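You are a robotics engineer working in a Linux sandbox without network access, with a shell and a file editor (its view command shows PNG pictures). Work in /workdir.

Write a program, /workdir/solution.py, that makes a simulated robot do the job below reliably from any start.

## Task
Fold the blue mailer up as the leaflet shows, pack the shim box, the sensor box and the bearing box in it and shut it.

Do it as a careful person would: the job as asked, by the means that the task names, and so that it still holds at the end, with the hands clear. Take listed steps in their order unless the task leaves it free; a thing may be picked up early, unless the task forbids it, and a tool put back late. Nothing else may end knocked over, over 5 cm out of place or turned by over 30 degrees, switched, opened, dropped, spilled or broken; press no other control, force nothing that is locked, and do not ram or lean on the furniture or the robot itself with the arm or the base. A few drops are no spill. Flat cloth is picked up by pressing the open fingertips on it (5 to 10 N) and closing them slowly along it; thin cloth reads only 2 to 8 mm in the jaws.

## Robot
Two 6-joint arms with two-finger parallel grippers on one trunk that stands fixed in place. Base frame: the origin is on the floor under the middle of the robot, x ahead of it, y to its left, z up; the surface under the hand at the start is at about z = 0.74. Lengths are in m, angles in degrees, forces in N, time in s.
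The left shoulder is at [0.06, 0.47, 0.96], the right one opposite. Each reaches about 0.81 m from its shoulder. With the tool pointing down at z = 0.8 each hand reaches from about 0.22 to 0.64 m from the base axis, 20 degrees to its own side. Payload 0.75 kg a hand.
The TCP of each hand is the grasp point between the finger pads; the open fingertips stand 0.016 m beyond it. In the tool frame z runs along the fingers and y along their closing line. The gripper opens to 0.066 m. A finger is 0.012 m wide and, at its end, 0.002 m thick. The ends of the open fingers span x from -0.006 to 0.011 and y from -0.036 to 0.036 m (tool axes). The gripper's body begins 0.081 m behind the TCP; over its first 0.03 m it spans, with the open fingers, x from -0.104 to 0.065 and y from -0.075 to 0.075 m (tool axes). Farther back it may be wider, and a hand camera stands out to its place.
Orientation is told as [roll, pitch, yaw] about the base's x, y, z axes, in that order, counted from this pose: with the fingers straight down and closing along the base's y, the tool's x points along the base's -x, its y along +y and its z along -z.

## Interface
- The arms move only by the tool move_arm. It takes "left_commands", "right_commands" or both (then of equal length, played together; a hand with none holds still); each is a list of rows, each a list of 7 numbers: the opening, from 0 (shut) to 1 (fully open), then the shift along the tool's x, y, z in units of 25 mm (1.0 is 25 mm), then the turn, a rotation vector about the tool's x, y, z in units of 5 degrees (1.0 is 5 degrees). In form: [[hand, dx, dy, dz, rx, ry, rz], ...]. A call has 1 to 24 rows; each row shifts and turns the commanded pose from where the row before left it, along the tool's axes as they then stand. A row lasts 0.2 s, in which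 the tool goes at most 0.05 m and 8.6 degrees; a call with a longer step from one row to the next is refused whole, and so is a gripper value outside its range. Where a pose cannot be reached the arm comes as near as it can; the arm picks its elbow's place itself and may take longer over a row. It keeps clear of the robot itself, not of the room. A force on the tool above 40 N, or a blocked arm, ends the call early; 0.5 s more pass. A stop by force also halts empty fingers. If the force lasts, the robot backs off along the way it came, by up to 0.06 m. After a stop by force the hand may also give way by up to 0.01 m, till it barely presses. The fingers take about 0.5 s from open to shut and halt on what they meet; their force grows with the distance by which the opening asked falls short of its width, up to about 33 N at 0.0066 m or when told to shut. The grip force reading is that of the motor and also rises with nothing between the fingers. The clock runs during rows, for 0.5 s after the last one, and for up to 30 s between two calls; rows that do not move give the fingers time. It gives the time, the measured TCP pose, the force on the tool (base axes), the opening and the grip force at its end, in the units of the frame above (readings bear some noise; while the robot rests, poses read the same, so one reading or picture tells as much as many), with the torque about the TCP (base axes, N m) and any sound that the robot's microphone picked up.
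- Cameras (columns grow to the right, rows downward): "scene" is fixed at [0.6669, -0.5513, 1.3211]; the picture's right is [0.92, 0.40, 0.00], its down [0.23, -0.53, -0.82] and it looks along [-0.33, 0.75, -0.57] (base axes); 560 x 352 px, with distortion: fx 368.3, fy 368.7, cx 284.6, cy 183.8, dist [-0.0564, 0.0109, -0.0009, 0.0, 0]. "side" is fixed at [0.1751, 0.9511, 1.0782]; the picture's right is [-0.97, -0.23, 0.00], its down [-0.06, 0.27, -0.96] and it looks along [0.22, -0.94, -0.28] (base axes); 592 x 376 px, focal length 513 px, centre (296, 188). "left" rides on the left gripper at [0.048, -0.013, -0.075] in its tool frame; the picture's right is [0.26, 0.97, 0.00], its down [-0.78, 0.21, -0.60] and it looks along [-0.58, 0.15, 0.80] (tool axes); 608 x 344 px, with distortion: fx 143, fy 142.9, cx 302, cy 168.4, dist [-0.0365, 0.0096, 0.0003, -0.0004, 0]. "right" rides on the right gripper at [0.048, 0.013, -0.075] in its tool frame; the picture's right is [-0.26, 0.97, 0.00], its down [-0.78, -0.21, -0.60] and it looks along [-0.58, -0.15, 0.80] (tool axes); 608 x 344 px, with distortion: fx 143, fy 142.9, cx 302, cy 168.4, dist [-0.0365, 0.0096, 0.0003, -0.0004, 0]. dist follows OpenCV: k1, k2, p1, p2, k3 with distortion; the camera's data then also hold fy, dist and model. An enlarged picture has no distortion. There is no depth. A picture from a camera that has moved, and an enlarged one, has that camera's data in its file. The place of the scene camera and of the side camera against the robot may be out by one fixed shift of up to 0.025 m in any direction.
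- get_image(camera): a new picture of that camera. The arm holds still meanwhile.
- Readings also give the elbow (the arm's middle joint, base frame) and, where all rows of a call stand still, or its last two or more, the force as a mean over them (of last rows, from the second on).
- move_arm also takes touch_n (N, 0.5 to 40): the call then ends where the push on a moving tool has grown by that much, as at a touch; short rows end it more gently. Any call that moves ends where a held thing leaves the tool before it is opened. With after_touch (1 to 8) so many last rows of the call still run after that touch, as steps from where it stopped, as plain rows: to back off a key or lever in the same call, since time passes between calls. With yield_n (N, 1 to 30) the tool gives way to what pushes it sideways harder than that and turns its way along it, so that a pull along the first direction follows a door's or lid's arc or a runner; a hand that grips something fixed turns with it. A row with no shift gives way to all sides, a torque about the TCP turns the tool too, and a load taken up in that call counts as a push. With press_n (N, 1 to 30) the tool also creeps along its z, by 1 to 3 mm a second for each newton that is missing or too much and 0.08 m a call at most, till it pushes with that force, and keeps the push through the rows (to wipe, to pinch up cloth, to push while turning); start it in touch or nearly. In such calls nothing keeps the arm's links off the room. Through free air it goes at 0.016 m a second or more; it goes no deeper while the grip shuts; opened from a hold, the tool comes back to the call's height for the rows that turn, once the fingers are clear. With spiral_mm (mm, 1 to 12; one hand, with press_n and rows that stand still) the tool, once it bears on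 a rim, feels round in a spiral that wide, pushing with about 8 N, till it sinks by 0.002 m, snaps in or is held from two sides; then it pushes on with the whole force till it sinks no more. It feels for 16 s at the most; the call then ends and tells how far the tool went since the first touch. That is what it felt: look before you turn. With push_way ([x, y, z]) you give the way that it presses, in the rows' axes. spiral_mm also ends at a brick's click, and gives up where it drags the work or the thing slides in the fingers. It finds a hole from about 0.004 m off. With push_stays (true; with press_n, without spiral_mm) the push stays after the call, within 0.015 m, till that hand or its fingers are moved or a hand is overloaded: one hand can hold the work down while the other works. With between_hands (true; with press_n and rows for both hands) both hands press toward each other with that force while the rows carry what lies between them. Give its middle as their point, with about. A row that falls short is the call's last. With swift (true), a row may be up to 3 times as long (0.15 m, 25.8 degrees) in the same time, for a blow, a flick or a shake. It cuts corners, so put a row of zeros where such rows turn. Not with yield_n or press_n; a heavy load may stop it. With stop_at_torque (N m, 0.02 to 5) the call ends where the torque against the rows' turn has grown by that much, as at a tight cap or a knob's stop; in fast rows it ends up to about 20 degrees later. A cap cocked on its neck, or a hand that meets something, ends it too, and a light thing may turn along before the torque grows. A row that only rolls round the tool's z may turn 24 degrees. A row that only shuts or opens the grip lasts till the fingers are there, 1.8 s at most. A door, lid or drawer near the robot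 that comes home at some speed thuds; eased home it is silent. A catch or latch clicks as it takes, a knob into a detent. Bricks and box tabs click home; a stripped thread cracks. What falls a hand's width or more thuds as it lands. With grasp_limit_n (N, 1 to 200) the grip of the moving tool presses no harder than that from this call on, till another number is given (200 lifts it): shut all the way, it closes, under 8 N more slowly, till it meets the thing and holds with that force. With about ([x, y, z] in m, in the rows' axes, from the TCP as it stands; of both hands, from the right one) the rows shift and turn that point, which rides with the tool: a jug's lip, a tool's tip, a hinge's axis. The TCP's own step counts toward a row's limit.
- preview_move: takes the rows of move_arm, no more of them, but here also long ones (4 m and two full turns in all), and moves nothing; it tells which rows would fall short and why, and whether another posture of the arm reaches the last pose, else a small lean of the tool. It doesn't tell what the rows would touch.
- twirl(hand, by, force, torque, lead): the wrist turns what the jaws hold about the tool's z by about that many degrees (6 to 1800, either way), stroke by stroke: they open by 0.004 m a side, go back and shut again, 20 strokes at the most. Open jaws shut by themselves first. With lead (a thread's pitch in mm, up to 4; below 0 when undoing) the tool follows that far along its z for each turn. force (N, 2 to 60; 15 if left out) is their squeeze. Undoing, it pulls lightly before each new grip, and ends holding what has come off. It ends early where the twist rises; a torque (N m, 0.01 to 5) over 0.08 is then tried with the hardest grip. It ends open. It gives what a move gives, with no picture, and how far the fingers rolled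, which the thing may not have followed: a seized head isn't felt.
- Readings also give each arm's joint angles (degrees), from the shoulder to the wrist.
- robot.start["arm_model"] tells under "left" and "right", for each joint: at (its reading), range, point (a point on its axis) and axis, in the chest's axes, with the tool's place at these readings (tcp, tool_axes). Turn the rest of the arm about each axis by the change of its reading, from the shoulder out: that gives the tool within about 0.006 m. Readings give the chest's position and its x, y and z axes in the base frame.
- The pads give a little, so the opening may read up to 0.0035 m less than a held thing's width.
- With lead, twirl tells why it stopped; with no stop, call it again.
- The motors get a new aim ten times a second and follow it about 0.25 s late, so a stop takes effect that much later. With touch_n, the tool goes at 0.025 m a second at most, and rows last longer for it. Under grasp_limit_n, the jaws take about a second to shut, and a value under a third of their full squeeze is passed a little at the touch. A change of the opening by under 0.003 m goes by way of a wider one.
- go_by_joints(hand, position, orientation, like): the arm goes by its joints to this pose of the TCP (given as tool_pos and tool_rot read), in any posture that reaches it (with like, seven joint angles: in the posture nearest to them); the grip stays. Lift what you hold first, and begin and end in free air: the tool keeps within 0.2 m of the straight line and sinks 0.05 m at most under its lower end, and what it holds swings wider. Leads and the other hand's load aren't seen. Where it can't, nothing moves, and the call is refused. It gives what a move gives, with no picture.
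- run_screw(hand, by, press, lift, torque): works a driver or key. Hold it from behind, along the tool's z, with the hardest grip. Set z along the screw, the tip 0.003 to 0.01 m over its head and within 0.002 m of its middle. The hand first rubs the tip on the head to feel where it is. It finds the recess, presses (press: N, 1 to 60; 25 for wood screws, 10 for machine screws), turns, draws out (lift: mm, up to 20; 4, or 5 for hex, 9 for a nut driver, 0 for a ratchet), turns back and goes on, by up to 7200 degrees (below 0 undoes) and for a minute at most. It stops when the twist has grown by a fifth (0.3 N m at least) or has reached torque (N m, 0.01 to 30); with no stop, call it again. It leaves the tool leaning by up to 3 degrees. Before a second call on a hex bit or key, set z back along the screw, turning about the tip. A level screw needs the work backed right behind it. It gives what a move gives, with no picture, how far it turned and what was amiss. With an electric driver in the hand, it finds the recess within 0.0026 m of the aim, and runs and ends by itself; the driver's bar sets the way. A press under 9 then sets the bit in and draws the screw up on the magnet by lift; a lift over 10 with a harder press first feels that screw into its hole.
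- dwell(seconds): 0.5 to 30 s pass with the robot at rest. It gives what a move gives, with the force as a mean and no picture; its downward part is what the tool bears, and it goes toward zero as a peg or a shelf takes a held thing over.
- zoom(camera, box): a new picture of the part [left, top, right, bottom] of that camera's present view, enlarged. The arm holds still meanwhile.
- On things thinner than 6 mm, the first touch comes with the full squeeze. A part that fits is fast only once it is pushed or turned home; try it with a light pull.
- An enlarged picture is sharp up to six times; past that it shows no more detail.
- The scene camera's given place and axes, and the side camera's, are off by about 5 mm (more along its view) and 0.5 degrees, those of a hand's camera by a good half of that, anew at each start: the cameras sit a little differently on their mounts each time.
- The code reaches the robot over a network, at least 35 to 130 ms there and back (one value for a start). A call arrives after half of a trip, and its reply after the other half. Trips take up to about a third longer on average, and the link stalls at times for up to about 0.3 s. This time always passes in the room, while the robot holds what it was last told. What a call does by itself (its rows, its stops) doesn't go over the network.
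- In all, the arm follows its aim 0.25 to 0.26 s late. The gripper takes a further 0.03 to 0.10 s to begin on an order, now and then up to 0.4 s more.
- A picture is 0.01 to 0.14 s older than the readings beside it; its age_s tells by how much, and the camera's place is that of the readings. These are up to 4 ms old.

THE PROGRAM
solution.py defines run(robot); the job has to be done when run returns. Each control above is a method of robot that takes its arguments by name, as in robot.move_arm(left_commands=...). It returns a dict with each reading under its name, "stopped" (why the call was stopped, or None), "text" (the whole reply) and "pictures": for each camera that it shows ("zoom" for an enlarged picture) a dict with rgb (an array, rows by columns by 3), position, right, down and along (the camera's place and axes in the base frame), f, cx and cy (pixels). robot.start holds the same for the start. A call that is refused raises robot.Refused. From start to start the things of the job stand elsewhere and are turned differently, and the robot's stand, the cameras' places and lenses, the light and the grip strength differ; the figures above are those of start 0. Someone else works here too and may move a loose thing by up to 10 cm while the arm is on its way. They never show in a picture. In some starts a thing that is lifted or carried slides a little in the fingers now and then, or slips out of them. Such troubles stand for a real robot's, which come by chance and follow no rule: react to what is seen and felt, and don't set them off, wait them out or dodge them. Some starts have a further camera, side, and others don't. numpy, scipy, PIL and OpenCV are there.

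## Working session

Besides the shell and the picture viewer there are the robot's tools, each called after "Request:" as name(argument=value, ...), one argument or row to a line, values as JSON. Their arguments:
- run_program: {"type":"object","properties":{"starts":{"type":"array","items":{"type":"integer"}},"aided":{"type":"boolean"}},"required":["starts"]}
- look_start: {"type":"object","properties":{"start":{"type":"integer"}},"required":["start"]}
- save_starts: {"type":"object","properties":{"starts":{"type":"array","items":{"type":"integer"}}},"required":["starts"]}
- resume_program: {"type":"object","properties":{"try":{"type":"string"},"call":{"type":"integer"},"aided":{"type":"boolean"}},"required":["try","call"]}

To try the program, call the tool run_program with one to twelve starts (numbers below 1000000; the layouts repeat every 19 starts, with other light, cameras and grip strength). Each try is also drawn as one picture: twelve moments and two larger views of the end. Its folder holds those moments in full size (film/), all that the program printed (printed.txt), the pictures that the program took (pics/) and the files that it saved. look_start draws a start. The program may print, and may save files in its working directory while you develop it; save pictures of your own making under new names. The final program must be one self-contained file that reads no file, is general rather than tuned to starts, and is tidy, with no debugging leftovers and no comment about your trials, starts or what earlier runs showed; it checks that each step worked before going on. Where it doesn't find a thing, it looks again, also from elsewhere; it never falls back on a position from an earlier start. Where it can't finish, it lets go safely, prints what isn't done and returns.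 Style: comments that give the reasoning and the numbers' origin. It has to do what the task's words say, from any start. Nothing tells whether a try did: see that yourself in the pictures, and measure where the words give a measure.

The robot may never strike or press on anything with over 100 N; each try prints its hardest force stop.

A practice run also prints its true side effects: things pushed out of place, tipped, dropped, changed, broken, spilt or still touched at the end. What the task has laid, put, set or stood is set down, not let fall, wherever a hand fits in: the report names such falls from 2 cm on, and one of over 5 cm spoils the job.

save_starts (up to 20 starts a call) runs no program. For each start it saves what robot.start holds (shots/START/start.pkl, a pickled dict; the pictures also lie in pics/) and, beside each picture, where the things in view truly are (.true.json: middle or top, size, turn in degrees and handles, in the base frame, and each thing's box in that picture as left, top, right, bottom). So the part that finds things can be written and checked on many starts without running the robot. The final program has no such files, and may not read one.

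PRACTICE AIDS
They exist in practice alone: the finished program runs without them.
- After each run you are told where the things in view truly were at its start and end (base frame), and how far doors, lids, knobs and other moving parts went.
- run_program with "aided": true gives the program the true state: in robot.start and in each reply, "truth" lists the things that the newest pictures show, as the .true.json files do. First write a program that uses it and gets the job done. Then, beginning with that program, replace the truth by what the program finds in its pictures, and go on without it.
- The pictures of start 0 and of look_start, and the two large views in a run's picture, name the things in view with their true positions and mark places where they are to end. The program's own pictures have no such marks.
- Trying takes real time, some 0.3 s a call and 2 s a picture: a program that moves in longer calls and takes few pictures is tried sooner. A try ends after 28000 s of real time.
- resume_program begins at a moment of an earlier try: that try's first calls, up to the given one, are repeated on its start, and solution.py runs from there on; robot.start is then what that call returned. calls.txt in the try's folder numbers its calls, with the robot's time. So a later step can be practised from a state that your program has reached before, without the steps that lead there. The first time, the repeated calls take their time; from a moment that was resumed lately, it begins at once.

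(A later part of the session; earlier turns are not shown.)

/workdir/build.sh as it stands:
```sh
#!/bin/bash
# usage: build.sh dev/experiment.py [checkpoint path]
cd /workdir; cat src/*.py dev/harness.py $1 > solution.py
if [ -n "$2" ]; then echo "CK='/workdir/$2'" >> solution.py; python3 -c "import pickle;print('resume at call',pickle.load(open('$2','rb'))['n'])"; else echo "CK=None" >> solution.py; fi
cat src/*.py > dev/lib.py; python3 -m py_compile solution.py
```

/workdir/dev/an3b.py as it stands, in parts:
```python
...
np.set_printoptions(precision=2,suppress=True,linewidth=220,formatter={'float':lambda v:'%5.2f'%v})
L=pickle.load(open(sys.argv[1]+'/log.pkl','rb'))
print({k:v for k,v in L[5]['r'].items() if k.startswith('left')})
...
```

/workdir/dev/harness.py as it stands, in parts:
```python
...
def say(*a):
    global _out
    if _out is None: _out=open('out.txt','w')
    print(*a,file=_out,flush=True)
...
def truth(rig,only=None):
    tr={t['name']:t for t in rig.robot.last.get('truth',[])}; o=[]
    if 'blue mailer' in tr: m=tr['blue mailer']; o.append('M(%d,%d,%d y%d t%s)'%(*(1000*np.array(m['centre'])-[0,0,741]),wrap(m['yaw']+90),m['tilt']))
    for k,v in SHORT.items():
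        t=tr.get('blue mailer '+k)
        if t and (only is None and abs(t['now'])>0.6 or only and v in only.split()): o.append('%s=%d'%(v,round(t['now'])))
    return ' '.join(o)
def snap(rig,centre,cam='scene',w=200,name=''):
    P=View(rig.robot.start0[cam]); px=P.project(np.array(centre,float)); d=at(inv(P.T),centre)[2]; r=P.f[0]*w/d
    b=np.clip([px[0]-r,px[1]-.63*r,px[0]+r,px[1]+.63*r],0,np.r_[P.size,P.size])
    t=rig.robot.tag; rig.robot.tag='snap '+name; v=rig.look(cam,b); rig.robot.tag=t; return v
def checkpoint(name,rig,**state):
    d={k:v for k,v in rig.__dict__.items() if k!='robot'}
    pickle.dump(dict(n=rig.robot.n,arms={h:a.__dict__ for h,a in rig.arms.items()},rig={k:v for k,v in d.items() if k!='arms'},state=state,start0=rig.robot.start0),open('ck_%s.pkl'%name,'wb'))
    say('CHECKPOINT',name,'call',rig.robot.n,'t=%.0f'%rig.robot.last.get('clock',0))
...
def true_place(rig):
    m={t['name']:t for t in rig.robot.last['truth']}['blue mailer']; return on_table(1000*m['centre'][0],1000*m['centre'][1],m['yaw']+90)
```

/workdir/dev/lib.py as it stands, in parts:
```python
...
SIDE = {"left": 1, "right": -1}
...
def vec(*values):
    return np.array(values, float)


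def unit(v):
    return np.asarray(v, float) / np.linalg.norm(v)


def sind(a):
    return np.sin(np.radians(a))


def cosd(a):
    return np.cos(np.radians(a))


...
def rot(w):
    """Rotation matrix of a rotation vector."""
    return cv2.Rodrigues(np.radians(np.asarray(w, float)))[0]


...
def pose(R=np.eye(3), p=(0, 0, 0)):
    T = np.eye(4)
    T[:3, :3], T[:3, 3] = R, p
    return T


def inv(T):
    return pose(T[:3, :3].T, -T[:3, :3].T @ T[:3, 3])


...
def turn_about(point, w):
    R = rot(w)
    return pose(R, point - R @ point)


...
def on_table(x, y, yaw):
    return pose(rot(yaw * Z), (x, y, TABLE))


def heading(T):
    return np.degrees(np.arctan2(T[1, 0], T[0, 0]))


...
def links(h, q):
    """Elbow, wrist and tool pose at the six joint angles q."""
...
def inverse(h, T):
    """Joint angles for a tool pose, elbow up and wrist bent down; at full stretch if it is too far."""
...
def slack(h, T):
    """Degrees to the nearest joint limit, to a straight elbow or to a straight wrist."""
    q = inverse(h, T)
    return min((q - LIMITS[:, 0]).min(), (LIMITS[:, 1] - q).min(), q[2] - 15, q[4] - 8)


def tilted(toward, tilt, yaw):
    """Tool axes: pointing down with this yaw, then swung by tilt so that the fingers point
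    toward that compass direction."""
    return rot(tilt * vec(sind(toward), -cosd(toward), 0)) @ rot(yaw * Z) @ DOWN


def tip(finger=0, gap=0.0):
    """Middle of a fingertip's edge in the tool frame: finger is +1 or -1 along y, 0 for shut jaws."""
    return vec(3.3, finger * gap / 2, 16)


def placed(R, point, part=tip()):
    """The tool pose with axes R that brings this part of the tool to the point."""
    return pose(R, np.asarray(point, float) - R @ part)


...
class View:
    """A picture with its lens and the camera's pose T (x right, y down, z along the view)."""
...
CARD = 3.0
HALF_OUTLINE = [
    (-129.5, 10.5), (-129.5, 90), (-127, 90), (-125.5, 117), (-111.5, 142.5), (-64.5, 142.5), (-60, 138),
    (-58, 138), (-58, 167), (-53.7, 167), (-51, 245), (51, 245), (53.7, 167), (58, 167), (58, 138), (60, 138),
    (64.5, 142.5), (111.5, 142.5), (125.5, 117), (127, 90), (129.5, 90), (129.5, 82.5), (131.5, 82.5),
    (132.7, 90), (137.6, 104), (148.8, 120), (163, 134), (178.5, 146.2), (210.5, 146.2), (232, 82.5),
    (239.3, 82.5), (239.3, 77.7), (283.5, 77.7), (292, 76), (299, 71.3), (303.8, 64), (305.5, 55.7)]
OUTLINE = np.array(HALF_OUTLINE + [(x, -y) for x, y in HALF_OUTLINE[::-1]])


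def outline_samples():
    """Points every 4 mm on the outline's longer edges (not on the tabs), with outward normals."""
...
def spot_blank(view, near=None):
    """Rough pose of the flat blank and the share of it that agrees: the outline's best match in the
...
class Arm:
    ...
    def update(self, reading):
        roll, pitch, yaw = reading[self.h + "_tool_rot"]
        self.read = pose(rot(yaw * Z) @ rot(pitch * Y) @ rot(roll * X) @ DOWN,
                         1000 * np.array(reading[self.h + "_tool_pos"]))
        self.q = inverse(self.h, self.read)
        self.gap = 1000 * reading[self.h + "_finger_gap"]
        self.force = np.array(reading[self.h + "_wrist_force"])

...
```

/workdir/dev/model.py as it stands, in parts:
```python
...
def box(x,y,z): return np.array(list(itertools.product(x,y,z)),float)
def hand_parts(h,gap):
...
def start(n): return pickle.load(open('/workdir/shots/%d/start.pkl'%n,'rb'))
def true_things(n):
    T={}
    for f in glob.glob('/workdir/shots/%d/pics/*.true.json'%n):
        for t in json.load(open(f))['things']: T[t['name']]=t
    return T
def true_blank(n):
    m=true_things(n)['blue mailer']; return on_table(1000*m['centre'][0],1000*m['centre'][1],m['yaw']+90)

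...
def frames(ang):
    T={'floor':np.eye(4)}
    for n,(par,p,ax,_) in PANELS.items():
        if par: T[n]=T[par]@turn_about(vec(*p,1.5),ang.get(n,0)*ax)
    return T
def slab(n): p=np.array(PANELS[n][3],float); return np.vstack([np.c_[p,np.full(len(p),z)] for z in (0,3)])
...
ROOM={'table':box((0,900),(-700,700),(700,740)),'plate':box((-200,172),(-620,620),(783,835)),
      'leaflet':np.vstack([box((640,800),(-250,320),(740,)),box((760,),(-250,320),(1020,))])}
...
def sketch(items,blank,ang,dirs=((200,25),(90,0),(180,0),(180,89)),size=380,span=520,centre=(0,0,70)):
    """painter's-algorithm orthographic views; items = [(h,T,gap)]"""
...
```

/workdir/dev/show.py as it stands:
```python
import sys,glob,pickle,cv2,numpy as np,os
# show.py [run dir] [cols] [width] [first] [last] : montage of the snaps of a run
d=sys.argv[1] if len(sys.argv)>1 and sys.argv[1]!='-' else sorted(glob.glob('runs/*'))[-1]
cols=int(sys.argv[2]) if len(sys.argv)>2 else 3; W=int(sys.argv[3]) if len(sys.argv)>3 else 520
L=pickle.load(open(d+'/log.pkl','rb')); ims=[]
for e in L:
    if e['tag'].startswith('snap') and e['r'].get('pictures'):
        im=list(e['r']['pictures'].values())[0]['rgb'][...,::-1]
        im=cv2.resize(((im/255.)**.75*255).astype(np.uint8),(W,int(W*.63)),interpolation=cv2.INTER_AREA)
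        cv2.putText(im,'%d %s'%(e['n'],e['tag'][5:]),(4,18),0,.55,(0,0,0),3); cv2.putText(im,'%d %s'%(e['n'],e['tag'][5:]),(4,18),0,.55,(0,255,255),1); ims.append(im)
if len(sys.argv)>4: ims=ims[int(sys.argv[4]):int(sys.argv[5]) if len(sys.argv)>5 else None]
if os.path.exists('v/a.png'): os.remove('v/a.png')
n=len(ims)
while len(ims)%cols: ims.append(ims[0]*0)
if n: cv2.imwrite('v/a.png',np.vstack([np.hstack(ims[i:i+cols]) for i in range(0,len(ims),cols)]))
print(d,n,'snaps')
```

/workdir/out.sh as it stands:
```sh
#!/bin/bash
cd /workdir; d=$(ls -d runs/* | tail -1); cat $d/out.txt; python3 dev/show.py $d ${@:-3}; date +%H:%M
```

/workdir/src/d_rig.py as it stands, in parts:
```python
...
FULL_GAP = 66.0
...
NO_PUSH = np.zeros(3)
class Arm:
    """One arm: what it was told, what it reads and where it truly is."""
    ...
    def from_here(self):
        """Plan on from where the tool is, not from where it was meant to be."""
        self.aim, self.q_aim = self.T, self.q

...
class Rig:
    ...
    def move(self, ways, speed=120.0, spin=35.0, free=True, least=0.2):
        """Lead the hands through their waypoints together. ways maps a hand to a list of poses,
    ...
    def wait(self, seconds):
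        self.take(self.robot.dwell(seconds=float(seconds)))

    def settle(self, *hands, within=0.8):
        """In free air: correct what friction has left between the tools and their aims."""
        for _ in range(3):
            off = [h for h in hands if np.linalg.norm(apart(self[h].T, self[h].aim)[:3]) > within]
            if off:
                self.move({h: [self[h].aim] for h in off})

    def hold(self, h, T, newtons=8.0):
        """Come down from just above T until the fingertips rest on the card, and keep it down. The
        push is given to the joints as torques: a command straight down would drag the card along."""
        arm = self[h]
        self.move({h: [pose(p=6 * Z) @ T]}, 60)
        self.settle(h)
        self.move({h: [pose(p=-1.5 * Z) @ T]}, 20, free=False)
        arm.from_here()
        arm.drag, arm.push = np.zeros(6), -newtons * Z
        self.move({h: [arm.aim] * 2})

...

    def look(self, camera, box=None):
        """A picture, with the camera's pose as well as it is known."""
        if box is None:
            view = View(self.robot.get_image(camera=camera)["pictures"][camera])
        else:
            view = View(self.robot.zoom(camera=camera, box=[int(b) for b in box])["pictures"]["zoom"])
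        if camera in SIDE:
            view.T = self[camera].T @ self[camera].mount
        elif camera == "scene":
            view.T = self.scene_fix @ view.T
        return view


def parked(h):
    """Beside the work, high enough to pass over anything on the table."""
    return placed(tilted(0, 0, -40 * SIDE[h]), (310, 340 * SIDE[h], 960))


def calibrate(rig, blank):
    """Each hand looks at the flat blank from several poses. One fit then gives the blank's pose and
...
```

```bash
cd /workdir; python3 - <<'E'
s=open('src/c_blank.py').read()
add='''

def both_halves(points):
    return points + [(x, -y) for x, y in points[::-1]]


def make_panels():
    """Each panel's parent, a point on its crease, the axis about which it folds up and its outline."""
    panels = {
        "floor": (None, None, None, both_halves([(-56.5, 93.2), (56.5, 93.2)])),
        "front wall": ("floor", (-56.5, 0), Y, both_halves([(-129.5, 90), (-56.5, 90)])),
        "back wall": ("floor", (56.5, 0), -Y, both_halves([(56.5, 90), (129.5, 90)])),
        "lid": ("back wall", (129.5, 0), -Y, both_halves([(129.5, 82.5), (239.3, 82.5)])),
        "tuck flap": ("lid", (239.3, 0), -Y, both_halves(
            [(239.3, 77.7), (283.5, 77.7), (292, 76), (299, 71.3), (303.8, 64), (305.5, 55.7)]))}
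    ear = [(60, 90), (60, 138), (64.5, 142.5), (111.5, 142.5), (125.5, 117), (127, 90)]
    wing = [(131.5, 82.5), (132.7, 90), (137.6, 104), (148.8, 120), (163, 134), (178.5, 146.2), (210.5, 146.2),
            (232, 82.5)]
    for h, s in SIDE.items():
        for name, parent, crease, points in (
                ("front ear", "front wall", 90, [(-x, y) for x, y in ear[::-1]]),
                ("back ear", "back wall", 90, ear),
                ("lid wing", "lid", 82.2, wing),
                ("outer wall", "floor", 93.2, [(-58, 93.2), (-58, 166.2), (58, 166.2), (58, 93.2)]),
                ("wall top", h + " outer wall", 166.2, [(-53.7, 166.2), (-53.7, 173.1), (53.7, 173.1), (53.7, 166.2)]),
                ("inner wall", h + " wall top", 173.1, [(-53.7, 173.1), (-51, 245), (51, 245), (53.7, 173.1)])):
            panels[h + " " + name] = (parent, (0, s * crease), s * X, [(x, s * y) for x, y in points][::s])
    return panels


PANELS = make_panels()


class Mailer:
    """Where the mailer lies and how far each crease stands folded."""

    def __init__(self, T):
        self.T = T
        self.angles = dict.fromkeys(list(PANELS)[1:], 0.0)

    def frame(self, name, bent={}):
        """Takes a point of the flat blank to where this panel has it, with these creases bent anew."""
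        parent, crease, axis, _ = PANELS[name]
        if parent is None:
            return self.T
        return self.frame(parent, bent) @ turn_about(vec(*crease, CARD / 2), bent.get(name, self.angles[name]) * axis)

    def tool(self, h, toward, tilt, yaw, roll=0):
        """Tool axes against the mailer, given for the left hand and mirrored for the right."""
        s = SIDE[h]
        return self.T[:3, :3] @ tilted(s * toward, tilt, s * yaw) @ rot(s * roll * Z)


def outline_samples():'''
s=s.replace('''OUTLINE = np.array(HALF_OUTLINE + [(x, -y) for x, y in HALF_OUTLINE[::-1]])


def outline_samples():''','''OUTLINE = np.array(HALF_OUTLINE + [(x, -y) for x, y in HALF_OUTLINE[::-1]])
'''+add)
open('src/c_blank.py','w').write(s)
E
cat src/*.py > dev/lib.py
cat > dev/plan.py <<'E'
# offline clearance planning with signed (SAT) distances
from model import *
import lib
from scipy.optimize import minimize
class Hull:
    def __init__(s,P,N=None,E=None):
        s.P=P
        if N is None:
            H=ConvexHull(P); N=uniq(H.equations[:,:3]); E=[]
            for i,nb in enumerate(H.neighbors):
                for k,j in enumerate(nb):
                    if j>i and H.equations[i,:3]@H.equations[j,:3]<.999:
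                        a,b=np.delete(H.simplices[i],k); E.append(unit(P[a]-P[b]))
            E=uniq(np.array(E))
        s.N,s.E=N,E; s.lo,s.hi=P.min(0),P.max(0)
    def at(s,T): return Hull(at(T,s.P),s.N@T[:3,:3].T,s.E@T[:3,:3].T)
def uniq(V):
    o=[]
    for v in V:
        if all(abs(v@w)<.995 for w in o): o.append(v)
    return np.array(o)
def sd(A,B,lim=25):
    d=np.maximum(A.lo-B.hi,B.lo-A.hi).max()
    if d>lim: return d
    C=np.cross(A.E[:,None],B.E[None]).reshape(-1,3); n=np.linalg.norm(C,axis=1); C=C[n>.05]/n[n>.05,None]
    N=np.vstack([A.N,B.N,C]); a=A.P@N.T; b=B.P@N.T
    return max(d,np.maximum(a.min(0)-b.max(0),b.min(0)-a.max(0)).max())
_H={}
def hand(h,gap):
    k=(h,round(gap))
    if k not in _H:
        P=hand_parts(h,gap); D={n:Hull(p) for n,p in P.items() if 'finger' not in n}
        for s in (1,-1):
            a,b,c=box((-1.4,8),(0,2.4),(16,)),box((-33,25),(4.5,25),(-46,)),box((-25,17),(6,32),(-78,)); m=a+(b-a)*.25
            f=lambda p:Hull((p+(0,gap/2,0))*(1,s,1))
            D['tip%+d'%s]=f(np.vstack([a,m])); D['f%+d'%s]=f(np.vstack([m,b,c]))
        _H[k]=D
    return _H[k]
FORE_H=Hull(box((-28,28),(-28,28),(0,320)))
def arm(h,T,gap):
    D={k:v.at(T) for k,v in hand(h,gap).items()}
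    e,w,_=links(h,inverse(h,T)); u=unit(w-e); a=unit(np.cross(u,Z))
    D['fore']=FORE_H.at(pose(np.array([a,np.cross(u,a),u]).T,e)); return D
SL={n:Hull(slab(n)) for n in PANELS}; RM={k:Hull(v) for k,v in ROOM.items()}
def world(blank,ang,other=None,extra={}):
    F=frames(ang); W={n:SL[n].at(blank@F[n]) for n in PANELS}; W.update(RM); W.update({k:Hull(v) for k,v in extra.items()})
    if other: W.update({'o_'+k:v for k,v in arm(*other).items()})
    return W
def gaps(h,T,gap,W,touch=()):
    """touch: (part, thing) pairs allowed to touch; distances of such fingers count threefold"""
    out=[]
    for a,A in arm(h,T,gap).items():
        for b,Bp in W.items():
            if (a,b) in touch: continue
            d=sd(A,Bp)
            if ('tip'+a[1:],b) in touch: d=3*d+4
            if d<25: out.append((d,a,b))
    return sorted(out)
def show(tag,h,T,gap,W,touch=(),lim=12):
    print(tag,'slack %.0f'%slack(h,T),'q',np.round(inverse(h,T)).astype(int),' '.join('%s/%s:%.0f'%(a,b,d) for d,a,b in gaps(h,T,gap,W,touch)[:6] if d<lim))
def tool(blank,h,toward,tilt,yaw,roll=0):
    s=SIDE[h]; return blank[:3,:3]@tilted(s*toward,tilt,s*yaw)@rot(s*roll*Z)
def best(tag,h,blank,point,part,gap,Ws,touch,x0,want=14,stay=.01):
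    Ws=Ws if isinstance(Ws,list) else [Ws]; x0=vec(*x0)
    T=lambda x:placed(tool(blank,h,*x),point,part)
    def cost(x):
        return sum(max(0,want-d)**2 for W in Ws for d,_,_ in gaps(h,T(x),gap,W,touch))+max(0,15-slack(h,T(x)))**2+stay*((x-x0)**2).sum()
    x=minimize(cost,x0,method='Nelder-Mead',options=dict(initial_simplex=np.vstack([x0,x0+10*np.eye(3)]),xatol=1,fatol=.5,maxfev=150)).x
    for W in Ws: show('%s %s'%(tag,np.round(x).astype(int)),h,T(x),gap,W,touch)
    return T(x)
E
cat > dev/p2.py <<'E'
from plan import *
blank=on_table(325,0,0)
items=[]
for y in (55,30):
  Ws=[world(blank,dict(B=b)) for b in (105,)]
  for x0 in ((-90,45,0),(-90,45,-90),(-90,45,180),(-90,45,90)):
    Th=best('hold y%d'%y,'right',blank,at(blank,(-45,y,5)),tip(),0,Ws,[(t,b) for t in ('tip+1','tip-1') for b in ('floor','table','F')],x0)
E
cd dev; time python3 p2.py
```

```text
hold y55 [-58  28 -51] slack 13 q [ 69  43  89 -15  21  31] rail/plate:8 bracket/lid:8 bracket/tuck:11 bracket/Lwing:11
hold y55 [-79  48 -85] slack 9 q [  63   43  103  137   17 -155] rail/lid:6 rail/plate:10 camera/F:10
hold y55 [-92  44 179] slack 14 q [ 59  44  98  92  22 154] bracket/plate:3 camera/lid:11
hold y55 [-66  26  87] slack 14 q [ 67  43  89  -2  22 156] rail/plate:8 rail/lid:8
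hold y30 [-53  24 -53] slack 17 q [ 69  41  91 -15  25  28] rail/plate:8 bracket/lid:9 rail/lid:11
hold y30 [-79  47 -93] slack 11 q [  61   40  108  137   19 -164] rail/lid:8 rail/plate:9 camera/F:11
hold y30 [-93  44 179] slack 16 q [ 57  41 104  98  24 147] bracket/plate:4 camera/lid:11 fore/Rwing:12
hold y30 [-63  24  87] slack 14 q [ 67  41  93  -4  22 157] rail/plate:8 rail/lid:8
real	0m1.604s
user	0m1.469s
sys	0m0.144s
```

```bash
cd /workdir; cat > dev/p2.py <<'E'
from plan import *
blank=on_table(325,0,0); items=[]
Th=best('hold','right',blank,at(blank,(-42,10,5)),tip(),0,[world(blank,dict(B=105))],[(t,b) for t in ('tip+1','tip-1') for b in ('floor','table','F')],(-55,20,-55))
h='left'; ims=[]
for th,roll,tilt,toward,gap,ear,y in ((0,0,58,-90,66,30,85),(12,0,60,-90,66,26,76),(30,20,62,-90,66,22,76),(60,45,65,-90,66,12,76),(90,75,65,-90,66,5,76),(105,85,60,-90,66,5,76),(125,100,60,-95,50,5,76),(150,120,55,-100,35,5,76)):
  for sg in (-1,):
    ang=dict(B=th,Lbe=ear); P=at(blank@frames(ang)['B'],(56.5+55,y,0 if th else 2.5))
    W=world(blank,ang,('right',Th,0) if th<110 else None)
    T=placed(tool(blank,h,toward,tilt,toward+90,sg*roll),P,tip(1,gap)); show('%d'%th,h,T,gap,W,[('tip+1',b) for b in ('B','Lbe','table')])
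    if th in (12,90,150): ims.append(sketch([(h,T,gap)]+[('right',Th,0)]*(th<110),blank,ang))
cv2.imwrite('../v/a.png',np.vstack(ims))
E
cd dev; time python3 p2.py
```

```text
hold [-43  22 -52] slack 20 q [ 69  40  93 -21  28  34] rail/plate:7 bracket/lid:9 rail/lid:11
0 slack 24 q [ 30  46  97  92  47 -45] f+1/Lbe:-9 f+1/Lwing:12
12 slack 24 q [ 31  46  96  93  48 -45] f+1/Lbe:-25 f+1/Lwing:5 f+1/B:6 f+1/lid:8 tip+1/lid:8 tip+1/Lwing:8
30 slack 25 q [ 30  45  96  94  50 -25] f+1/Lbe:-47 f+1/B:6 f+1/Lwing:8 tip+1/lid:11 f+1/lid:11 tip+1/Lwing:12
60 slack 27 q [ 29  43 100  97  53  -4] f+1/Lbe:-49 f-1/Lwing:-13 rail/Lwing:-6 f-1/lid:-1 f+1/B:6 tip-1/lid:8
90 slack 28 q [ 29  42 105 100  53  21] f+1/Lbe:-33 f+1/B:-1 f+1/Lwing:2 f+1/lid:5 tip+1/lid:6 bracket/table:6
105 slack 31 q [ 31  39 108  98  48  34] f+1/Lbe:-17 f+1/B:-11 f+1/Lwing:-10 f+1/lid:3 tip+1/lid:3 rail/Lwing:3
125 slack 29 q [ 32  41 109  97  51  45] f+1/Lbe:-26 bracket/Lin:-4 bracket/table:-3 f+1/B:2 f+1/Lwing:3 rail/Lwing:4
150 slack 29 q [ 34  41 110  91  48  66] bracket/Lin:-10 bracket/table:-7 f+1/Lbe:-2 tip-1/B:-0 tip-1/Lbe:1 f-1/Lbe:3
real	0m1.966s
user	0m2.007s
sys	0m0.138s
```

View /workdir/v/a.png

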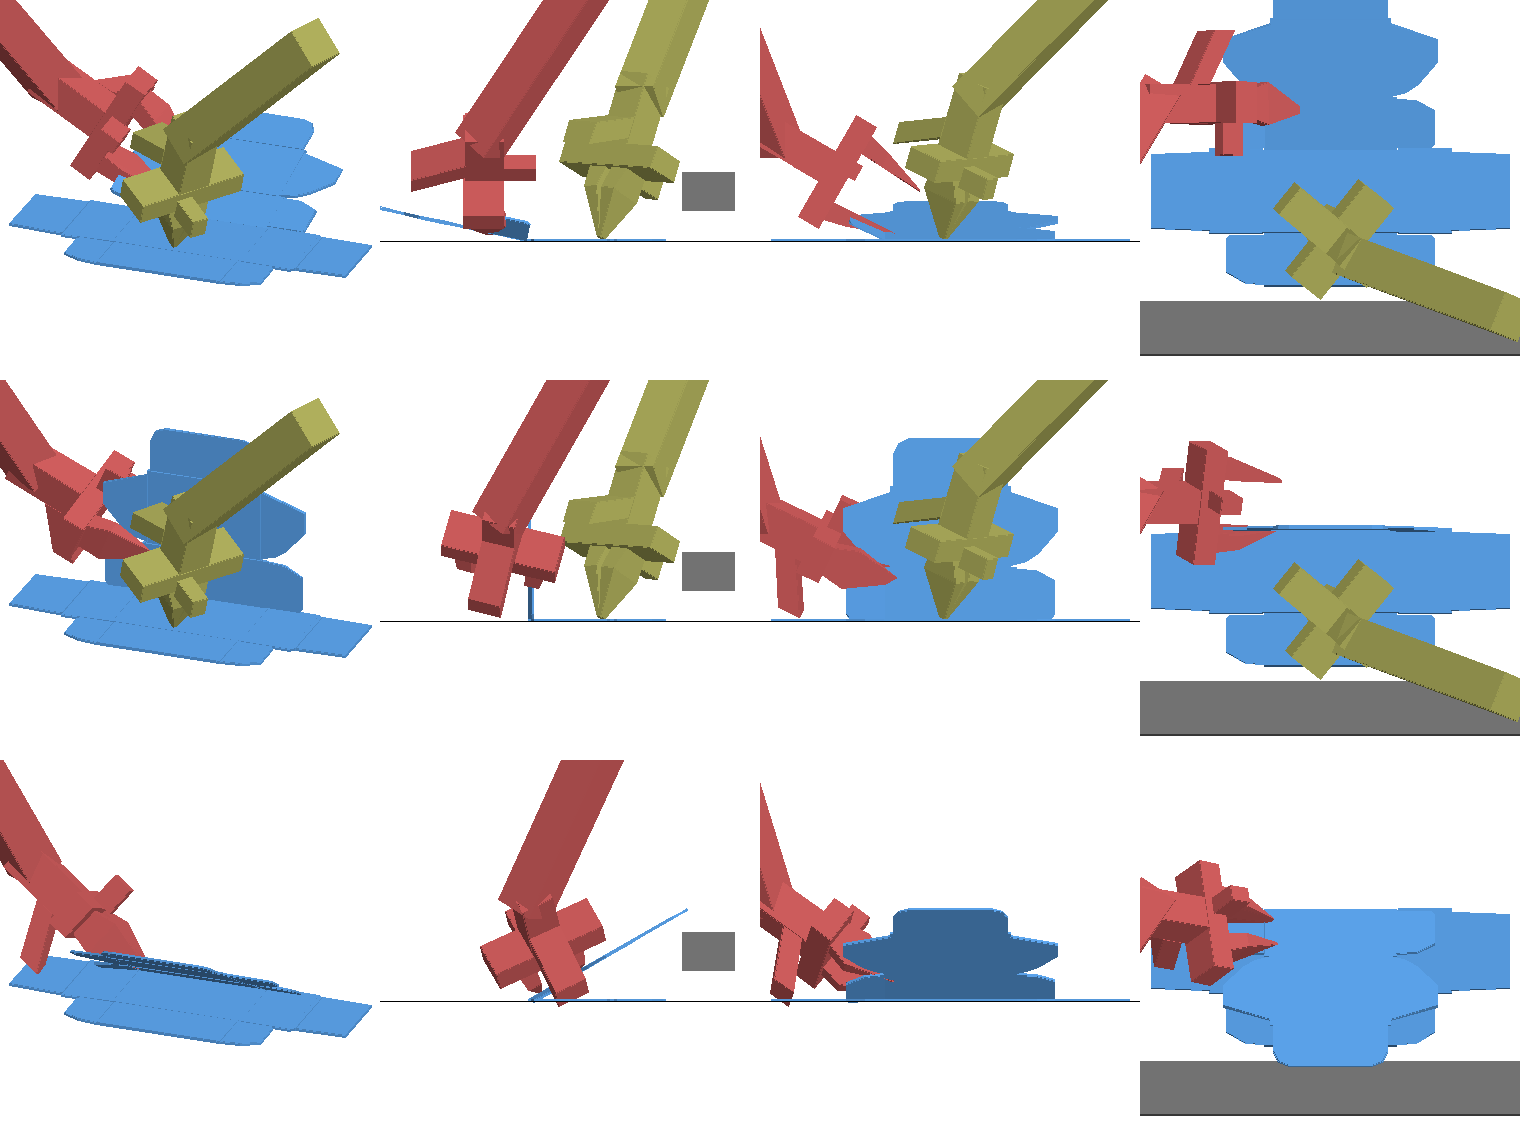

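```bash
cd /workdir/dev; cat > p2.py <<'E'
from plan import *
blank=on_table(325,0,0); items=[]
Th=placed(tool(blank,'right',-45,22,-52),at(blank,(-42,10,5)))
h='left'
for th,roll,tilt,toward,gap,ear,y in ((0,0,60,-90,66,36,85),(12,5,62,-90,66,28,76),(30,25,62,-90,66,25,76),(60,55,62,-90,66,18,76),(90,85,60,-90,66,5,76),(105,95,55,-90,66,5,76),(125,110,55,-95,50,5,76),(150,125,50,-100,35,5,76)):
    ang=dict(B=th,Lbe=ear); P=at(blank@frames(ang)['B'],(56.5+55,y,0 if th else 2.5))
    W=world(blank,ang,('right',Th,0) if th<110 else None); t=[('tip+1',b) for b in ('B','Lbe','table','lid','Lwing')]
    T=placed(tool(blank,h,toward,tilt,toward+90,roll),P,tip(1,gap)); show('%d'%th,h,T,gap,W,t)
    x=[toward,tilt,toward+90-roll]; best('      opt from %s'%x,h,blank,P,tip(1,gap),gap,W,t,x,want=10,stay=.03)
E
time python3 p2.py
```

```text
0 slack 23 q [ 29  47  97  94  49 -47] f+1/Lbe:-4 rail/table:9
      opt from [-90, 60, 0] [-90  62   0] slack 22 q [ 29  48  97  96  52 -50] f+1/Lbe:-2 rail/table:4 f+1/table:12
12 slack 24 q [ 30  46  97  96  50 -53] f+1/Lbe:-15 f+1/B:5
      opt from [-90, 62, -5] [-86  67  -8] slack 23 q [ 30  47 102 108  53 -71] f+1/Lbe:-9 rail/table:1 f+1/B:8
30 slack 28 q [ 31  42 102  98  50 -74] f+1/Lbe:-11 f+1/Lwing:-3 f+1/B:-2
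      opt from [-90, 62, -25] [-105   75  -35] slack 17 q [ 26  53  89  90  72 -71] rail/table:2 f+1/Lbe:3 f+1/B:4 rail/Lwing:6 f+1/Lwing:8
60 slack 33 q [  33   37  110  102   49 -109] f+1/Lwing:-26 f+1/Lbe:-4 f+1/B:-3 rail/Lwing:3 f+1/lid:12
      opt from [-90, 62, -55] [-101   77  -63] slack 23 q [  27   47  103   98   71 -111] f+1/Lbe:9 rail/Lwing:10 f+1/B:10
90 slack 31 q [  36   34  118  107   47 -144] rail/Lwing:-7 f+1/Lbe:6 f+1/B:7 f+1/lid:11 f+1/Lwing:11
      opt from [-90, 60, -85] [-94  73 -90] slack 20 q [  32   42  116  110   64 -155] f+1/Lbe:10 rail/Lwing:10 f+1/B:11
105 slack 24 q [  38   32  120  105   42 -151] rail/Lwing:-13 f+1/Lbe:12
      opt from [-90, 55, -95] [-96  71 -96] slack 16 q [  32   41  118  109   63 -159] rail/Lwing:9 f+1/Lbe:10
125 slack 8 q [  37   34  119  100   45 -167] rail/Lwing:0 f-1/Lwing:10
      opt from [-95, 55, -115] [-100   62 -112] slack 12 q [  34   38  117   99   54 -163] f-1/Lwing:6 rail/Lwing:9
150 slack -2 q [  38   36  116   91   43 -177] f-1/Lwing:-10 f-1/Lbe:3 tip-1/Lout:8 tip-1/floor:8 tip-1/table:11 tip-1/Lwing:12
      opt from [-100, 50, -135] [ -99   58 -141] slack 10 q [ 35  40 117 100  51 165] f-1/Lwing:-1 f-1/Lbe:1 tip-1/Lout:3 tip-1/floor:3 f-1/Lout:5 tip-1/table:6
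real	0m1.284s
user	0m1.427s
sys	0m0.039s
```

```bash
cd /workdir; cat > src/e_fold.py <<'E'


# ---------------------------------------------------------------- ways of working the card

def shift_blank(rig, mailer, goal, spots, tools):
    """Slide the mailer to goal under a fingertip of each hand: the pads grip the card far better
    than the table does, so the hands' readings also tell where it has got to."""
    poses = {h: placed(mailer.tool(h, *tools), at(mailer.T, spots[h])) for h in SIDE}
    rig.move({h: [(pose(p=50 * Z) @ poses[h], 0)] for h in SIDE}, 200, 50)
    rig.hold(poses, 6)
    held = {h: inv(mailer.T) @ rig[h].T for h in SIDE}
    for _ in range(5):
        rig.move({h: [goal @ held[h]] * 2 for h in SIDE}, 50, 15, least=0.4)
        short = {h: at(goal @ held[h], tip()) - at(rig[h].T, tip()) for h in SIDE}
        if max(np.linalg.norm(s[:2]) for s in short.values()) < 3:
            break
        for h in SIDE:
            rig[h].push[:2] += np.clip(0.25 * short[h][:2], -3, 3)
    before, after = [np.array([at(T[h], tip()) for h in SIDE]) for T in (held, {h: rig[h].T for h in SIDE})]
    yaw = np.degrees(np.diff([np.arctan2(*(p[0] - p[1])[1::-1]) for p in (before, after)]))[0]
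    mailer.T = on_table(*(after.mean(0) - rot(yaw * Z) @ before.mean(0))[:2], yaw)
    rig.let_up(*SIDE, by=50)


def pry(rig, h, edge, R, length, angle, seconds):
    """Raise a flat flap by its cut edge and keep it up till its crease has taken a set. edge is a frame
    at the foot of the edge, with x outward. The fingertip lands on the table just outside, leans on
    the edge, which does not slip on the pad, and rises along the flap's arc."""
    arm, out = rig[h], edge[:3, 0]
    part = tip(np.sign(R[:, 1] @ out), FULL_GAP)

    def to(x, z):
        return placed(R, at(edge, (x, 0, z)), part)
    rig.move({h: [(to(6, 40), FULL_GAP)]}, 200, 50)
    rig.move({h: [to(4, 7)]}, 60)
    rig.settle(h)
    rig.move({h: [to(4, -1)]}, 15, free=False)
    z = at(inv(edge) @ arm.T, part)[2]
    arm.from_here()
    rig.move({h: [(to(-2, z), FULL_GAP, -2.5 * out - 2 * Z), (to(-2, z), FULL_GAP, -2.5 * out),
                  (to(-2, z + 1), FULL_GAP, -2.5 * out + Z)]}, least=0.8)
    rig.move({h: [(to(-2 - length * (1 - cosd(t)), z + length * sind(t)), FULL_GAP,
                   -2 * (out * cosd(t) + Z * sind(t))) for t in np.linspace(0, angle, 9)[1:]]}, 20)
    rig.wait(seconds)
    arm.from_here()
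    rig.move({h: [(to(10, length * sind(angle)), FULL_GAP, NO_PUSH)]}, 40)
E
python3 - <<'E'
s=open('/workdir/src/d_rig.py').read()
a=s.index('    def hold(self'); b=s.index('    def look(self')
s=s[:a]+'''    def hold(self, poses, newtons=8.0):
        """Come down from just above these poses until the fingertips rest on the card, and keep it down.
        The push is given to the joints as torques: a command straight down would drag the card along."""
        self.move({h: [pose(p=6 * Z) @ T] for h, T in poses.items()}, 60)
        self.settle(*poses)
        self.move({h: [pose(p=-1.5 * Z) @ T] for h, T in poses.items()}, 20, free=False)
        for h in poses:
            self[h].from_here()
            self[h].drag, self[h].push = np.zeros(6), -newtons * Z
        self.move({h: [self[h].aim] * 2 for h in poses})

    def let_up(self, *hands, by=25.0):
        """End a hold and rise straight up."""
        for h in hands:
            self[h].from_here()
            self[h].push = np.zeros(3)
        self.move({h: [self[h].aim, pose(p=by * Z) @ self[h].aim] for h in hands}, 80)

'''+s[b:]
open('/workdir/src/d_rig.py','w').write(s)
E
cat dev/x3.py | head -12
cat > dev/x8.py <<'E'
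def experiment(rig):
    scene=View(rig.robot.start['pictures']['scene'])
    rig.move({h:[parked(h)] for h in SIDE},200,40)
    scene=rig.look('scene'); blank,score=spot_blank(scene)
    blank=calibrate(rig,blank); m=Mailer(blank); say('cal',blank[:2,3],heading(blank),truth(rig))
    checkpoint('cal',rig,T=m.T)
    shift_blank(rig,m,on_table(325,0,0),{h:(175,110*s,CARD+1) for h,s in SIDE.items()},(-90,25,0))
    say('shifted',m.T[:2,3],heading(m.T),truth(rig)); snap(rig,(350,0,740),w=400)
    rig.move({h:[parked(h)] for h in SIDE},200,40)
    checkpoint('shifted',rig,T=m.T,fix=blank@inv(true_place0))
_r=run
def run(robot):
    global true_place0
    class R: pass
    r=R(); r.robot=R(); r.robot.last=robot.start; true_place0=true_place(r); _r(robot)
E
./build.sh dev/x8.py
```

```text
def experiment(rig):
    def raw(qs,n=1,tag=''):
        rows={}
        for h in SIDE:
            a=rig[h]; q0=inverse(h,a.command); rows[h]=[]
            for t in np.arange(1,n+1)/n:
                step=apart(a.command,forward(h,q0+t*(qs[h]-q0))); a.command=a.command@nudge(step)
                rows[h].append([1.0]+(step/vec(25,25,25,5,5,5)).tolist())
        rig.robot.tag=tag; rig.take(rig.robot.move_arm(left_commands=rows['left'],right_commands=rows['right']))
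    for k,(x,y,z,toward,tilt,yaw) in enumerate(((330,330,860,0,0,-40),(380,120,840,-80,40,0),(480,200,860,-20,25,-100))):
        rig.move({h:[placed(tilted(s*toward,tilt,s*yaw),(x,s*y,z))] for h,s in SIDE.items()},200,40)
        q={h:inverse(h,rig[h].command) for h in SIDE}
```

Request:
run_program(
  starts=[1],
  aided=true,
)

```text
start 1: the program ran to its end; ended at 56 s after 43 calls; force stops 0; side effects: none; picture: runs/016_start1/film.png
truly, at the start (base frame, m): blue mailer middle [0.298, -0.024, 0.741], turned -61.0 degrees; shim box middle [0.337, 0.45, 0.748], turned 135.0 degrees; blue mailer inside top [0.301, -0.022, 0.743], turned -61.0 degrees; sensor box middle [0.496, 0.313, 0.748], turned 99.0 degrees; bearing box middle [0.226, -0.379, 0.748], turned 143.0 degrees; blue mailer left lid wing middle [0.407, 0.16, 0.741], turned to 0.0 degrees (shut 90.0, open 0.0); blue mailer left back ear middle [0.323, 0.121, 0.741], turned to 0.0 degrees (shut 90.0, open 0.0); blue mailer right outer wall middle [0.36, -0.138, 0.741], turned to -0.0 degrees (shut 90.0, open 0.0); blue mailer right wall top middle [0.379, -0.173, 0.741], turned to 0.0 degrees (shut 90.0, open 0.0); blue mailer right front ear middle [0.272, -0.169, 0.741], turned to -0.0 degrees (shut 90.0, open 0.0); blue mailer right back ear middle [0.433, -0.081, 0.741], turned to 0.0 degrees (shut 90.0, open 0.0); blue mailer left inner wall middle [0.198, 0.16, 0.741], turned to 0.0 degrees (shut 90.0, open 0.0); blue mailer right inner wall middle [0.398, -0.207, 0.741], turned to 0.0 degrees (shut 90.0, open 0.0); blue mailer front wall middle [0.216, -0.068, 0.741], turned to -0.0 degrees (shut 90.0, open 0.0); blue mailer left wall top middle [0.216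, 0.125, 0.741], turned to 0.0 degrees (shut 90.0, open 0.0); blue mailer back wall middle [0.379, 0.021, 0.741], turned to -0.0 degrees (shut 90.0, open 0.0)
truly, at the end (base frame, m): blue mailer middle [0.319, 0.012, 0.742], turned -92.0 degrees; shim box middle [0.337, 0.45, 0.748], turned 135.0 degrees; blue mailer inside top [0.323, 0.011, 0.743], turned -92.0 degrees; sensor box middle [0.496, 0.313, 0.748], turned 99.0 degrees; bearing box middle [0.226, -0.379, 0.748], turned 143.0 degrees; blue mailer left inner wall middle [0.326, 0.22, 0.742], turned to 0.0 degrees (shut 90.0, open 0.0); blue mailer left wall top middle [0.325, 0.181, 0.742], turned to -0.0 degrees (shut 90.0, open 0.0); blue mailer right inner wall middle [0.312, -0.197, 0.742], turned to 0.0 degrees (shut 90.0, open 0.0); blue mailer left outer wall middle [0.323, 0.141, 0.742], turned to 0.0 degrees (shut 90.0, open 0.0); blue mailer right wall top middle [0.313, -0.158, 0.742], turned to 0.0 degrees (shut 90.0, open 0.0); blue mailer left front ear middle [0.231, 0.13, 0.742], turned to 0.0 degrees (shut 90.0, open 0.0); blue mailer left back ear middle [0.414, 0.123, 0.742], turned to 0.2 degrees (shut 90.0, open 0.0); blue mailer right outer wall middle [0.314, -0.118, 0.742], turned to -0.0 degrees (shut 90.0, open 0.0); blue mailer right back ear middle [0.406, -0.107, 0.742], turned to 0.1 degrees (shut 90.0, open 0.0); blue mailer right front ear middle [0.223, -0.1, 0.742], turned to 0.0 degrees (shut 90.0, open 0.0); blue mailer left lid wing middle [0.506, 0.114, 0.741], turned to 0.0 degrees (shut 90.0, open 0.0)
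truly, parts that move: blue mailer left lid wing turns from 90 (shut) to 0 (open) degrees: 0 at the start, 0 to 0 on the way, 0 at the end; blue mailer left back ear turns from 90 (shut) to 0 (open) degrees: 0 at the start, 0 to 0.2 on the way, 0.2 at the end; blue mailer right outer wall turns from 90 (shut) to 0 (open) degrees: -0 at the start, -0 to -0 on the way, -0 at the end; blue mailer right wall top turns from 90 (shut) to 0 (open) degrees: 0 at the start, 0 to 0 on the way, 0 at the end; blue mailer right front ear turns from 90 (shut) to 0 (open) degrees: -0 at the start, -0 to -0 on the way, 0 at the end; blue mailer right back ear turns from 90 (shut) to 0 (open) degrees: 0 at the start, 0 to 0.1 on the way, 0.1 at the end; blue mailer left inner wall turns from 90 (shut) to 0 (open) degrees: 0 at the start, 0 to 0 on the way, 0 at the end; blue mailer right inner wall turns from 90 (shut) to 0 (open) degrees: 0 at the start, 0 to 0 on the way, 0 at the end
```

```bash
cd /workdir; ./out.sh
```

```text
cal [296.6 -22. ] 28.565928441461413 M(298,-24,0 y29 t0)
CHECKPOINT cal call 28 t=34
shifted [328.8  -7.3] 0.756905381076739 M(319,12,1 y-2 t0)
CHECKPOINT shifted call 43 t=56
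runs/016_start1 1 snaps
06:25
```

```bash
cd /workdir; cat > dev/tr.py <<'E'
# tr.py run first last [hands] : tips (base frame or true mailer frame), push, force, truth per call
from model import *
import re
src=open('/workdir/dev/harness.py').read(); exec(src[src.index('SHORT='):src.index('def snap')])
d=sys.argv[1] if sys.argv[1]!='-' else sorted(glob.glob('/workdir/runs/*'))[-1]
L=pickle.load(open(d+'/log.pkl','rb')); hands=[h for h in SIDE if len(sys.argv)<5 or h[0] in sys.argv[4]]
class O: pass
for e in L:
    if not int(sys.argv[2])<=e['n']<=int(sys.argv[3]) or 'clock' not in e['r']: continue
    r=O(); r.robot=O(); r.robot.last=e['r']; s='%d t%.1f'%(e['n'],e['r']['clock'])
    for h in hands:
        a=Arm.__new__(Arm); a.__dict__.update(e['arms'][h]); a.update(e['r'])
        p=at(a.T,tip())-(0,0,740); s+=' %s%s e%s F%s g%.0f'%(h[0],p,at(a.aim,tip())-at(a.T,tip()),np.round(a.force).astype(int),a.gap)
    print(re.sub(r'\s+',' ',s).replace('[ ','['),truth(r))
E
python3 dev/tr.py - 29 43
```

```text
29 t37.8 l[397.3 159.9 53.6] e[0.4 -1.6 0.4] F[-6 5 4] g0 r[496.7 -34.8 53.8] e[6.2 -0.1 0.2] F[-13 -9 2] g0 M(298,-24,0 y29 t0)
30 t39.2 l[397.2 158.8 9.1] e[0.5 -0.5 0.9] F[-4 4 4] g0 r[498.4 -41.5 16.4] e[4.5 6.6 -6.4] F[-3 -1 1] g0 M(298,-24,0 y29 t0)
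31 t39.9 l[397.6 157.8 9.2] e[0.1 0.5 0.8] F[1 0 -3] g0 r[497. -42.4 14.6] e[5.9 7.5 -4.6] F[6 5 0] g0 M(298,-24,0 y29 t0)
32 t40.7 l[397. 157.1 9.1] e[0.7 1.2 0.9] F[8 -6 -6] g0 r[493.8 -44.9 8.7] e[9.1 10. 1.3] F[10 6 -1] g0 M(298,-24,0 y29 t0)
33 t41.6 l[397.1 158.4 8.7] e[0.7 -0. 1.3] F[3 -4 -6] g0 r[493.1 -44.9 7.5] e[9.9 10. 2.5] F[10 7 -1] g0 M(298,-24,0 y29 t0)
34 t42.6 l[398.3 158.2 4.1] e[-0.5 0.1 -1.6] F[-5 4 5] g0 r[492.2 -45.1 4.1] e[10.7 10.2 -1.6] F[13 8 4] g0 M(298,-23,1 y29 t0)
35 t43.6 l[397.5 157.1 3.7] e[0.8 1.1 0.4] F[3 -2 6] g0 r[483.2 -51.1 4.1] e[9.1 6. 0. ] F[15 13 7] g0 M(291,-21,0 y27 t0)
36 t47.0 l[491.6 105.6 3.1] e[7.6 3.4 0.6] F[-13 7 17] g0 r[465.2 -115.8 4.2] e[9.7 0.9 -0.1] F[10 7 5] g0 M(311,2,1 y-1 t0)
37 t48.4 l[493.6 104.9 3. ] e[5.6 4.2 0.7] F[-8 3 15] g0 r[465.2 -116.3 4.2] e[9.7 1.4 -0.1] F[7 7 3] g0 M(312,2,1 y-1 t0)
38 t49.7 l[494. 104.9 3.1] e[5.2 4.1 0.6] F[-13 3 12] g0 r[466.1 -117.6 4.8] e[8.8 2.7 -0.7] F[-4 2 3] g0 M(312,3,1 y-1 t0)
39 t51.1 l[495.1 105.2 3. ] e[4. 3.8 0.7] F[-8 -1 12] g0 r[470. -120.2 4.9] e[4.8 5.4 -0.9] F[1 3 0] g0 M(314,3,1 y-1 t0)
40 t52.5 l[502.2 111.7 3.3] e[-3.1 -2.7 0.4] F[-8 -1 11] g0 r[479.5 -127.9 5.9] e[-4.6 13. -1.8] F[1 0 0] g0 M(319,11,1 y-2 t0)
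41 t54.0 l[502.8 111.6 48.4] e[-0.5 0.1 4.9] F[0 0 -7] g0 r[470.9 -131.2 54.8] e[8.5 3.4 1.1] F[-1 1 -6] g0 M(319,12,1 y-2 t0)
43 t56.5 l[309.5 335.8 221.3] e[0.5 4.2 -1.3] F[6 -4 0] g0 r[308.4 -341. 233.1] e[1.6 1. -13.1] F[6 4 1] g0 M(319,12,1 y-2 t0)
```

View /workdir/v/a.png

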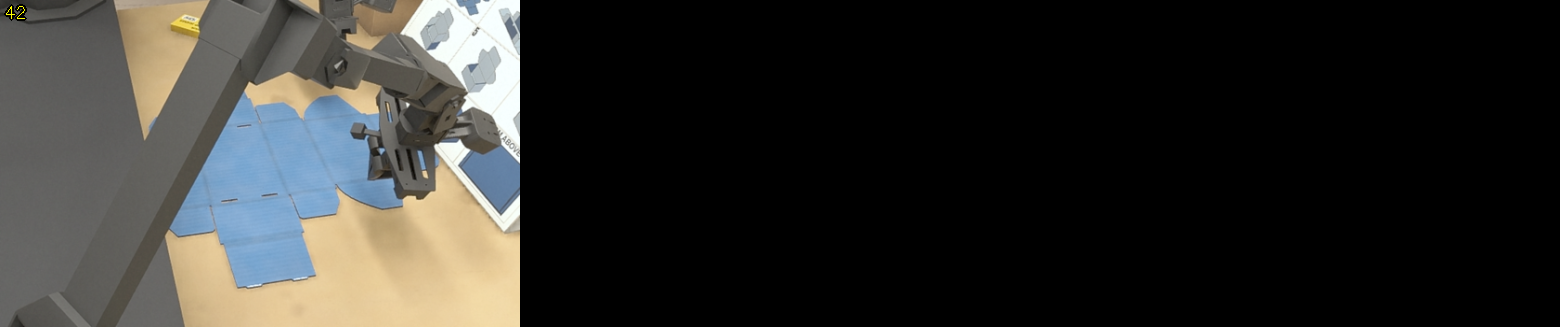

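```bash
cd /workdir; python3 - <<'E'
import sys; sys.path.insert(0,'dev')
from model import *
L=pickle.load(open('runs/016_start1/log.pkl','rb'))
for e in L:
    if 29<=e['n']<=41 and 'clock' in e['r']:
        a=e['arms']['right']; print(e['n'],np.array(e['r']['right_joint angles']),'aim',inverse('right',a['aim']),'cmd',inverse('right',a['command']),a['bias'])
print(e['r']['text'][:1500])
E
```

```text
29 [37.2 70.3  0.  23.  22.  83.6  9.1] aim [36.1 76.  11.2 24.8 89.4  8. ] cmd [36.9 76.3 11.4 22.3 88.8 11. ] [ 0.1  0.3 -0.1 -0.3  0.1  0.1]
30 [36.5 71.   0.  28.9 22.9 77.8  6.2] aim [36.1 79.1 13.4 24.9 84.6  5.8] cmd [36.4 80.5 11.8 22.5 84.6  9.1] [-0.1  0.7 -0.5 -0.2  0.5  0.5]
31 [36.5 71.   0.  29.2 22.7 77.9  6.4] aim [36.1 79.1 13.4 24.9 84.6  5.8] cmd [36.8 80.5 12.2 22.1 85.1  9.7] [-0.1  1.1 -0.9 -0.3  0.9  0.9]
32 [36.6 71.   0.  30.3 22.6 77.6  6.9] aim [36.1 79.1 13.4 24.9 84.6  5.8] cmd [36.8 80.5 12.6 22.  85.1 10. ] [-0.   1.5 -1.3 -0.4  1.3  1.3]
33 [36.7 71.   0.  30.5 22.4 77.5  7. ] aim [36.1 79.1 13.4 24.9 84.6  5.8] cmd [36.9 80.5 13.  22.  85.2 10.2] [ 0.   1.9 -1.7 -0.4  1.7  1.7]
34 [36.6 70.6  0.  32.  22.8 76.3  6.8] aim [36.1 80.9 11.2 24.9 84.9  5.9] cmd [36.9 81.2 13.4 22.3 84.1  9.9] [ 0.1  2.3 -2.1 -0.3  2.1  2.1]
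35 [36.8 67.6  0.  37.8 22.7 74.8  7.6] aim [36.  70.1 32.5 25.2 76.5  3.9] cmd [36.7 73.6 31.  21.4 78.1  8.9] [ 0.1  2.3 -2.1 -0.3  2.1  2.1]
36 [33.  47.5  0.  79.  27.4 48.2 21.1] aim [32.1 47.6 78.6 30.2 46.7 16.3] cmd [32.6 50.2 77.8 26.8 47.9 21.4] [ 0.1  2.3 -2.1 -0.3  2.1  2.1]
37 [33.  47.3  0.  79.5 27.4 47.6 21.4] aim [32.1 47.6 78.6 30.2 46.7 16.3] cmd [32.1 50.1 77.5 26.7 47.7 21.4] [ 0.1  2.3 -2.1 -0.3  2.1  2.1]
38 [32.9 47.2  0.  79.5 27.4 47.7 21.3] aim [32.1 47.6 78.6 30.2 46.7 16.3] cmd [31.6 49.9 77.2 26.6 47.4 21.4] [ 0.1  2.3 -2.1 -0.3  2.1  2.1]
39 [32.5 47.2  0.  79.5 27.2 47.3 21.3] aim [32.1 47.6 78.6 30.2 46.7 16.3] cmd [31.2 49.7 76.9 26.6 47.1 21.5] [ 0.1  2.3 -2.1 -0.3  2.1  2.1]
40 [31.3 47.2  0.  79.3 27.2 47.1 21.3] aim [32.1 47.6 78.6 30.2 46.7 16.3] cmd [31.3 49.5 76.6 26.9 46.9 21.5] [ 0.1  2.3 -2.1 -0.3  2.1  2.1]
41 [31.3 41.7  0.  79.  24.4 54.6 27.3] aim [30.7 41.6 78.7 27.1 52.8 22.2] cmd [31.3 42.9 76.5 24.3 54.5 27.3] [ 0.1  2.3 -2.1 -0.3  2.1  2.1]
clock: 56.5
left_tool_pos: [0.3133, 0.3315, 0.9773]
left_tool_rot: [-0.4, -1.7, -42.4]
left_wrist_force: [6.2, -4.1, 0.0]
left_wrist_torque: [-0.19, -0.21, 0.02]
left_finger_gap: 0.0
left_grip_force: 23.5
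left_joint angles: [28.1, -11.9, 0.0, 119.1, 0.9, 71.3, -14.7]
left_elbow: [0.0572, 0.472, 1.266]
right_tool_pos: [0.3144, -0.3421, 0.9876]
right_tool_rot: [-2.0, 0.9, 37.0]
right_wrist_force: [5.8, 4.2, 0.8]
right_wrist_torque: [0.14, -0.17, 0.0]
right_finger_gap: 0.0
right_grip_force: 23.0
right_joint angles: [28.2, -11.8, 0.0, 117.0, -2.2, 75.5, -8.3]
right_elbow: [0.0569, -0.4709, 1.2661]
left joints allow a turn about the tool's z of: [160.0, -190.0]
right joints allow a turn about the tool's z of: [180.0, -160.0]
chest position: [0.0002, -0.0001, 0.9601]
chest axes: [[1.0, 0.0, 0.0], [0.0, 1.0, 0.0], [0.0, 0.0, 1.0]]
```

```bash
cd /workdir; python3 - <<'E'
import sys; sys.path.insert(0,'dev')
from model import *
D={}
for n in range(19):
    T=true_things(n); b=true_blank(n)
    for k,t in T.items():
        if 'pivot' in t:
            for f in ('pivot','centre','handles'): D.setdefault(k[12:],{}).setdefault(f,[]).append(at(inv(b),1000*np.array(t[f]).ravel()))
for k,v in sorted(D.items()): print(k,len(v['pivot']),*[np.mean(p,0) for p in v.values()])
E
```

```text
Traceback (most recent call last):
  File "<stdin>", line 8, in <module>
KeyError: 'handles'
```

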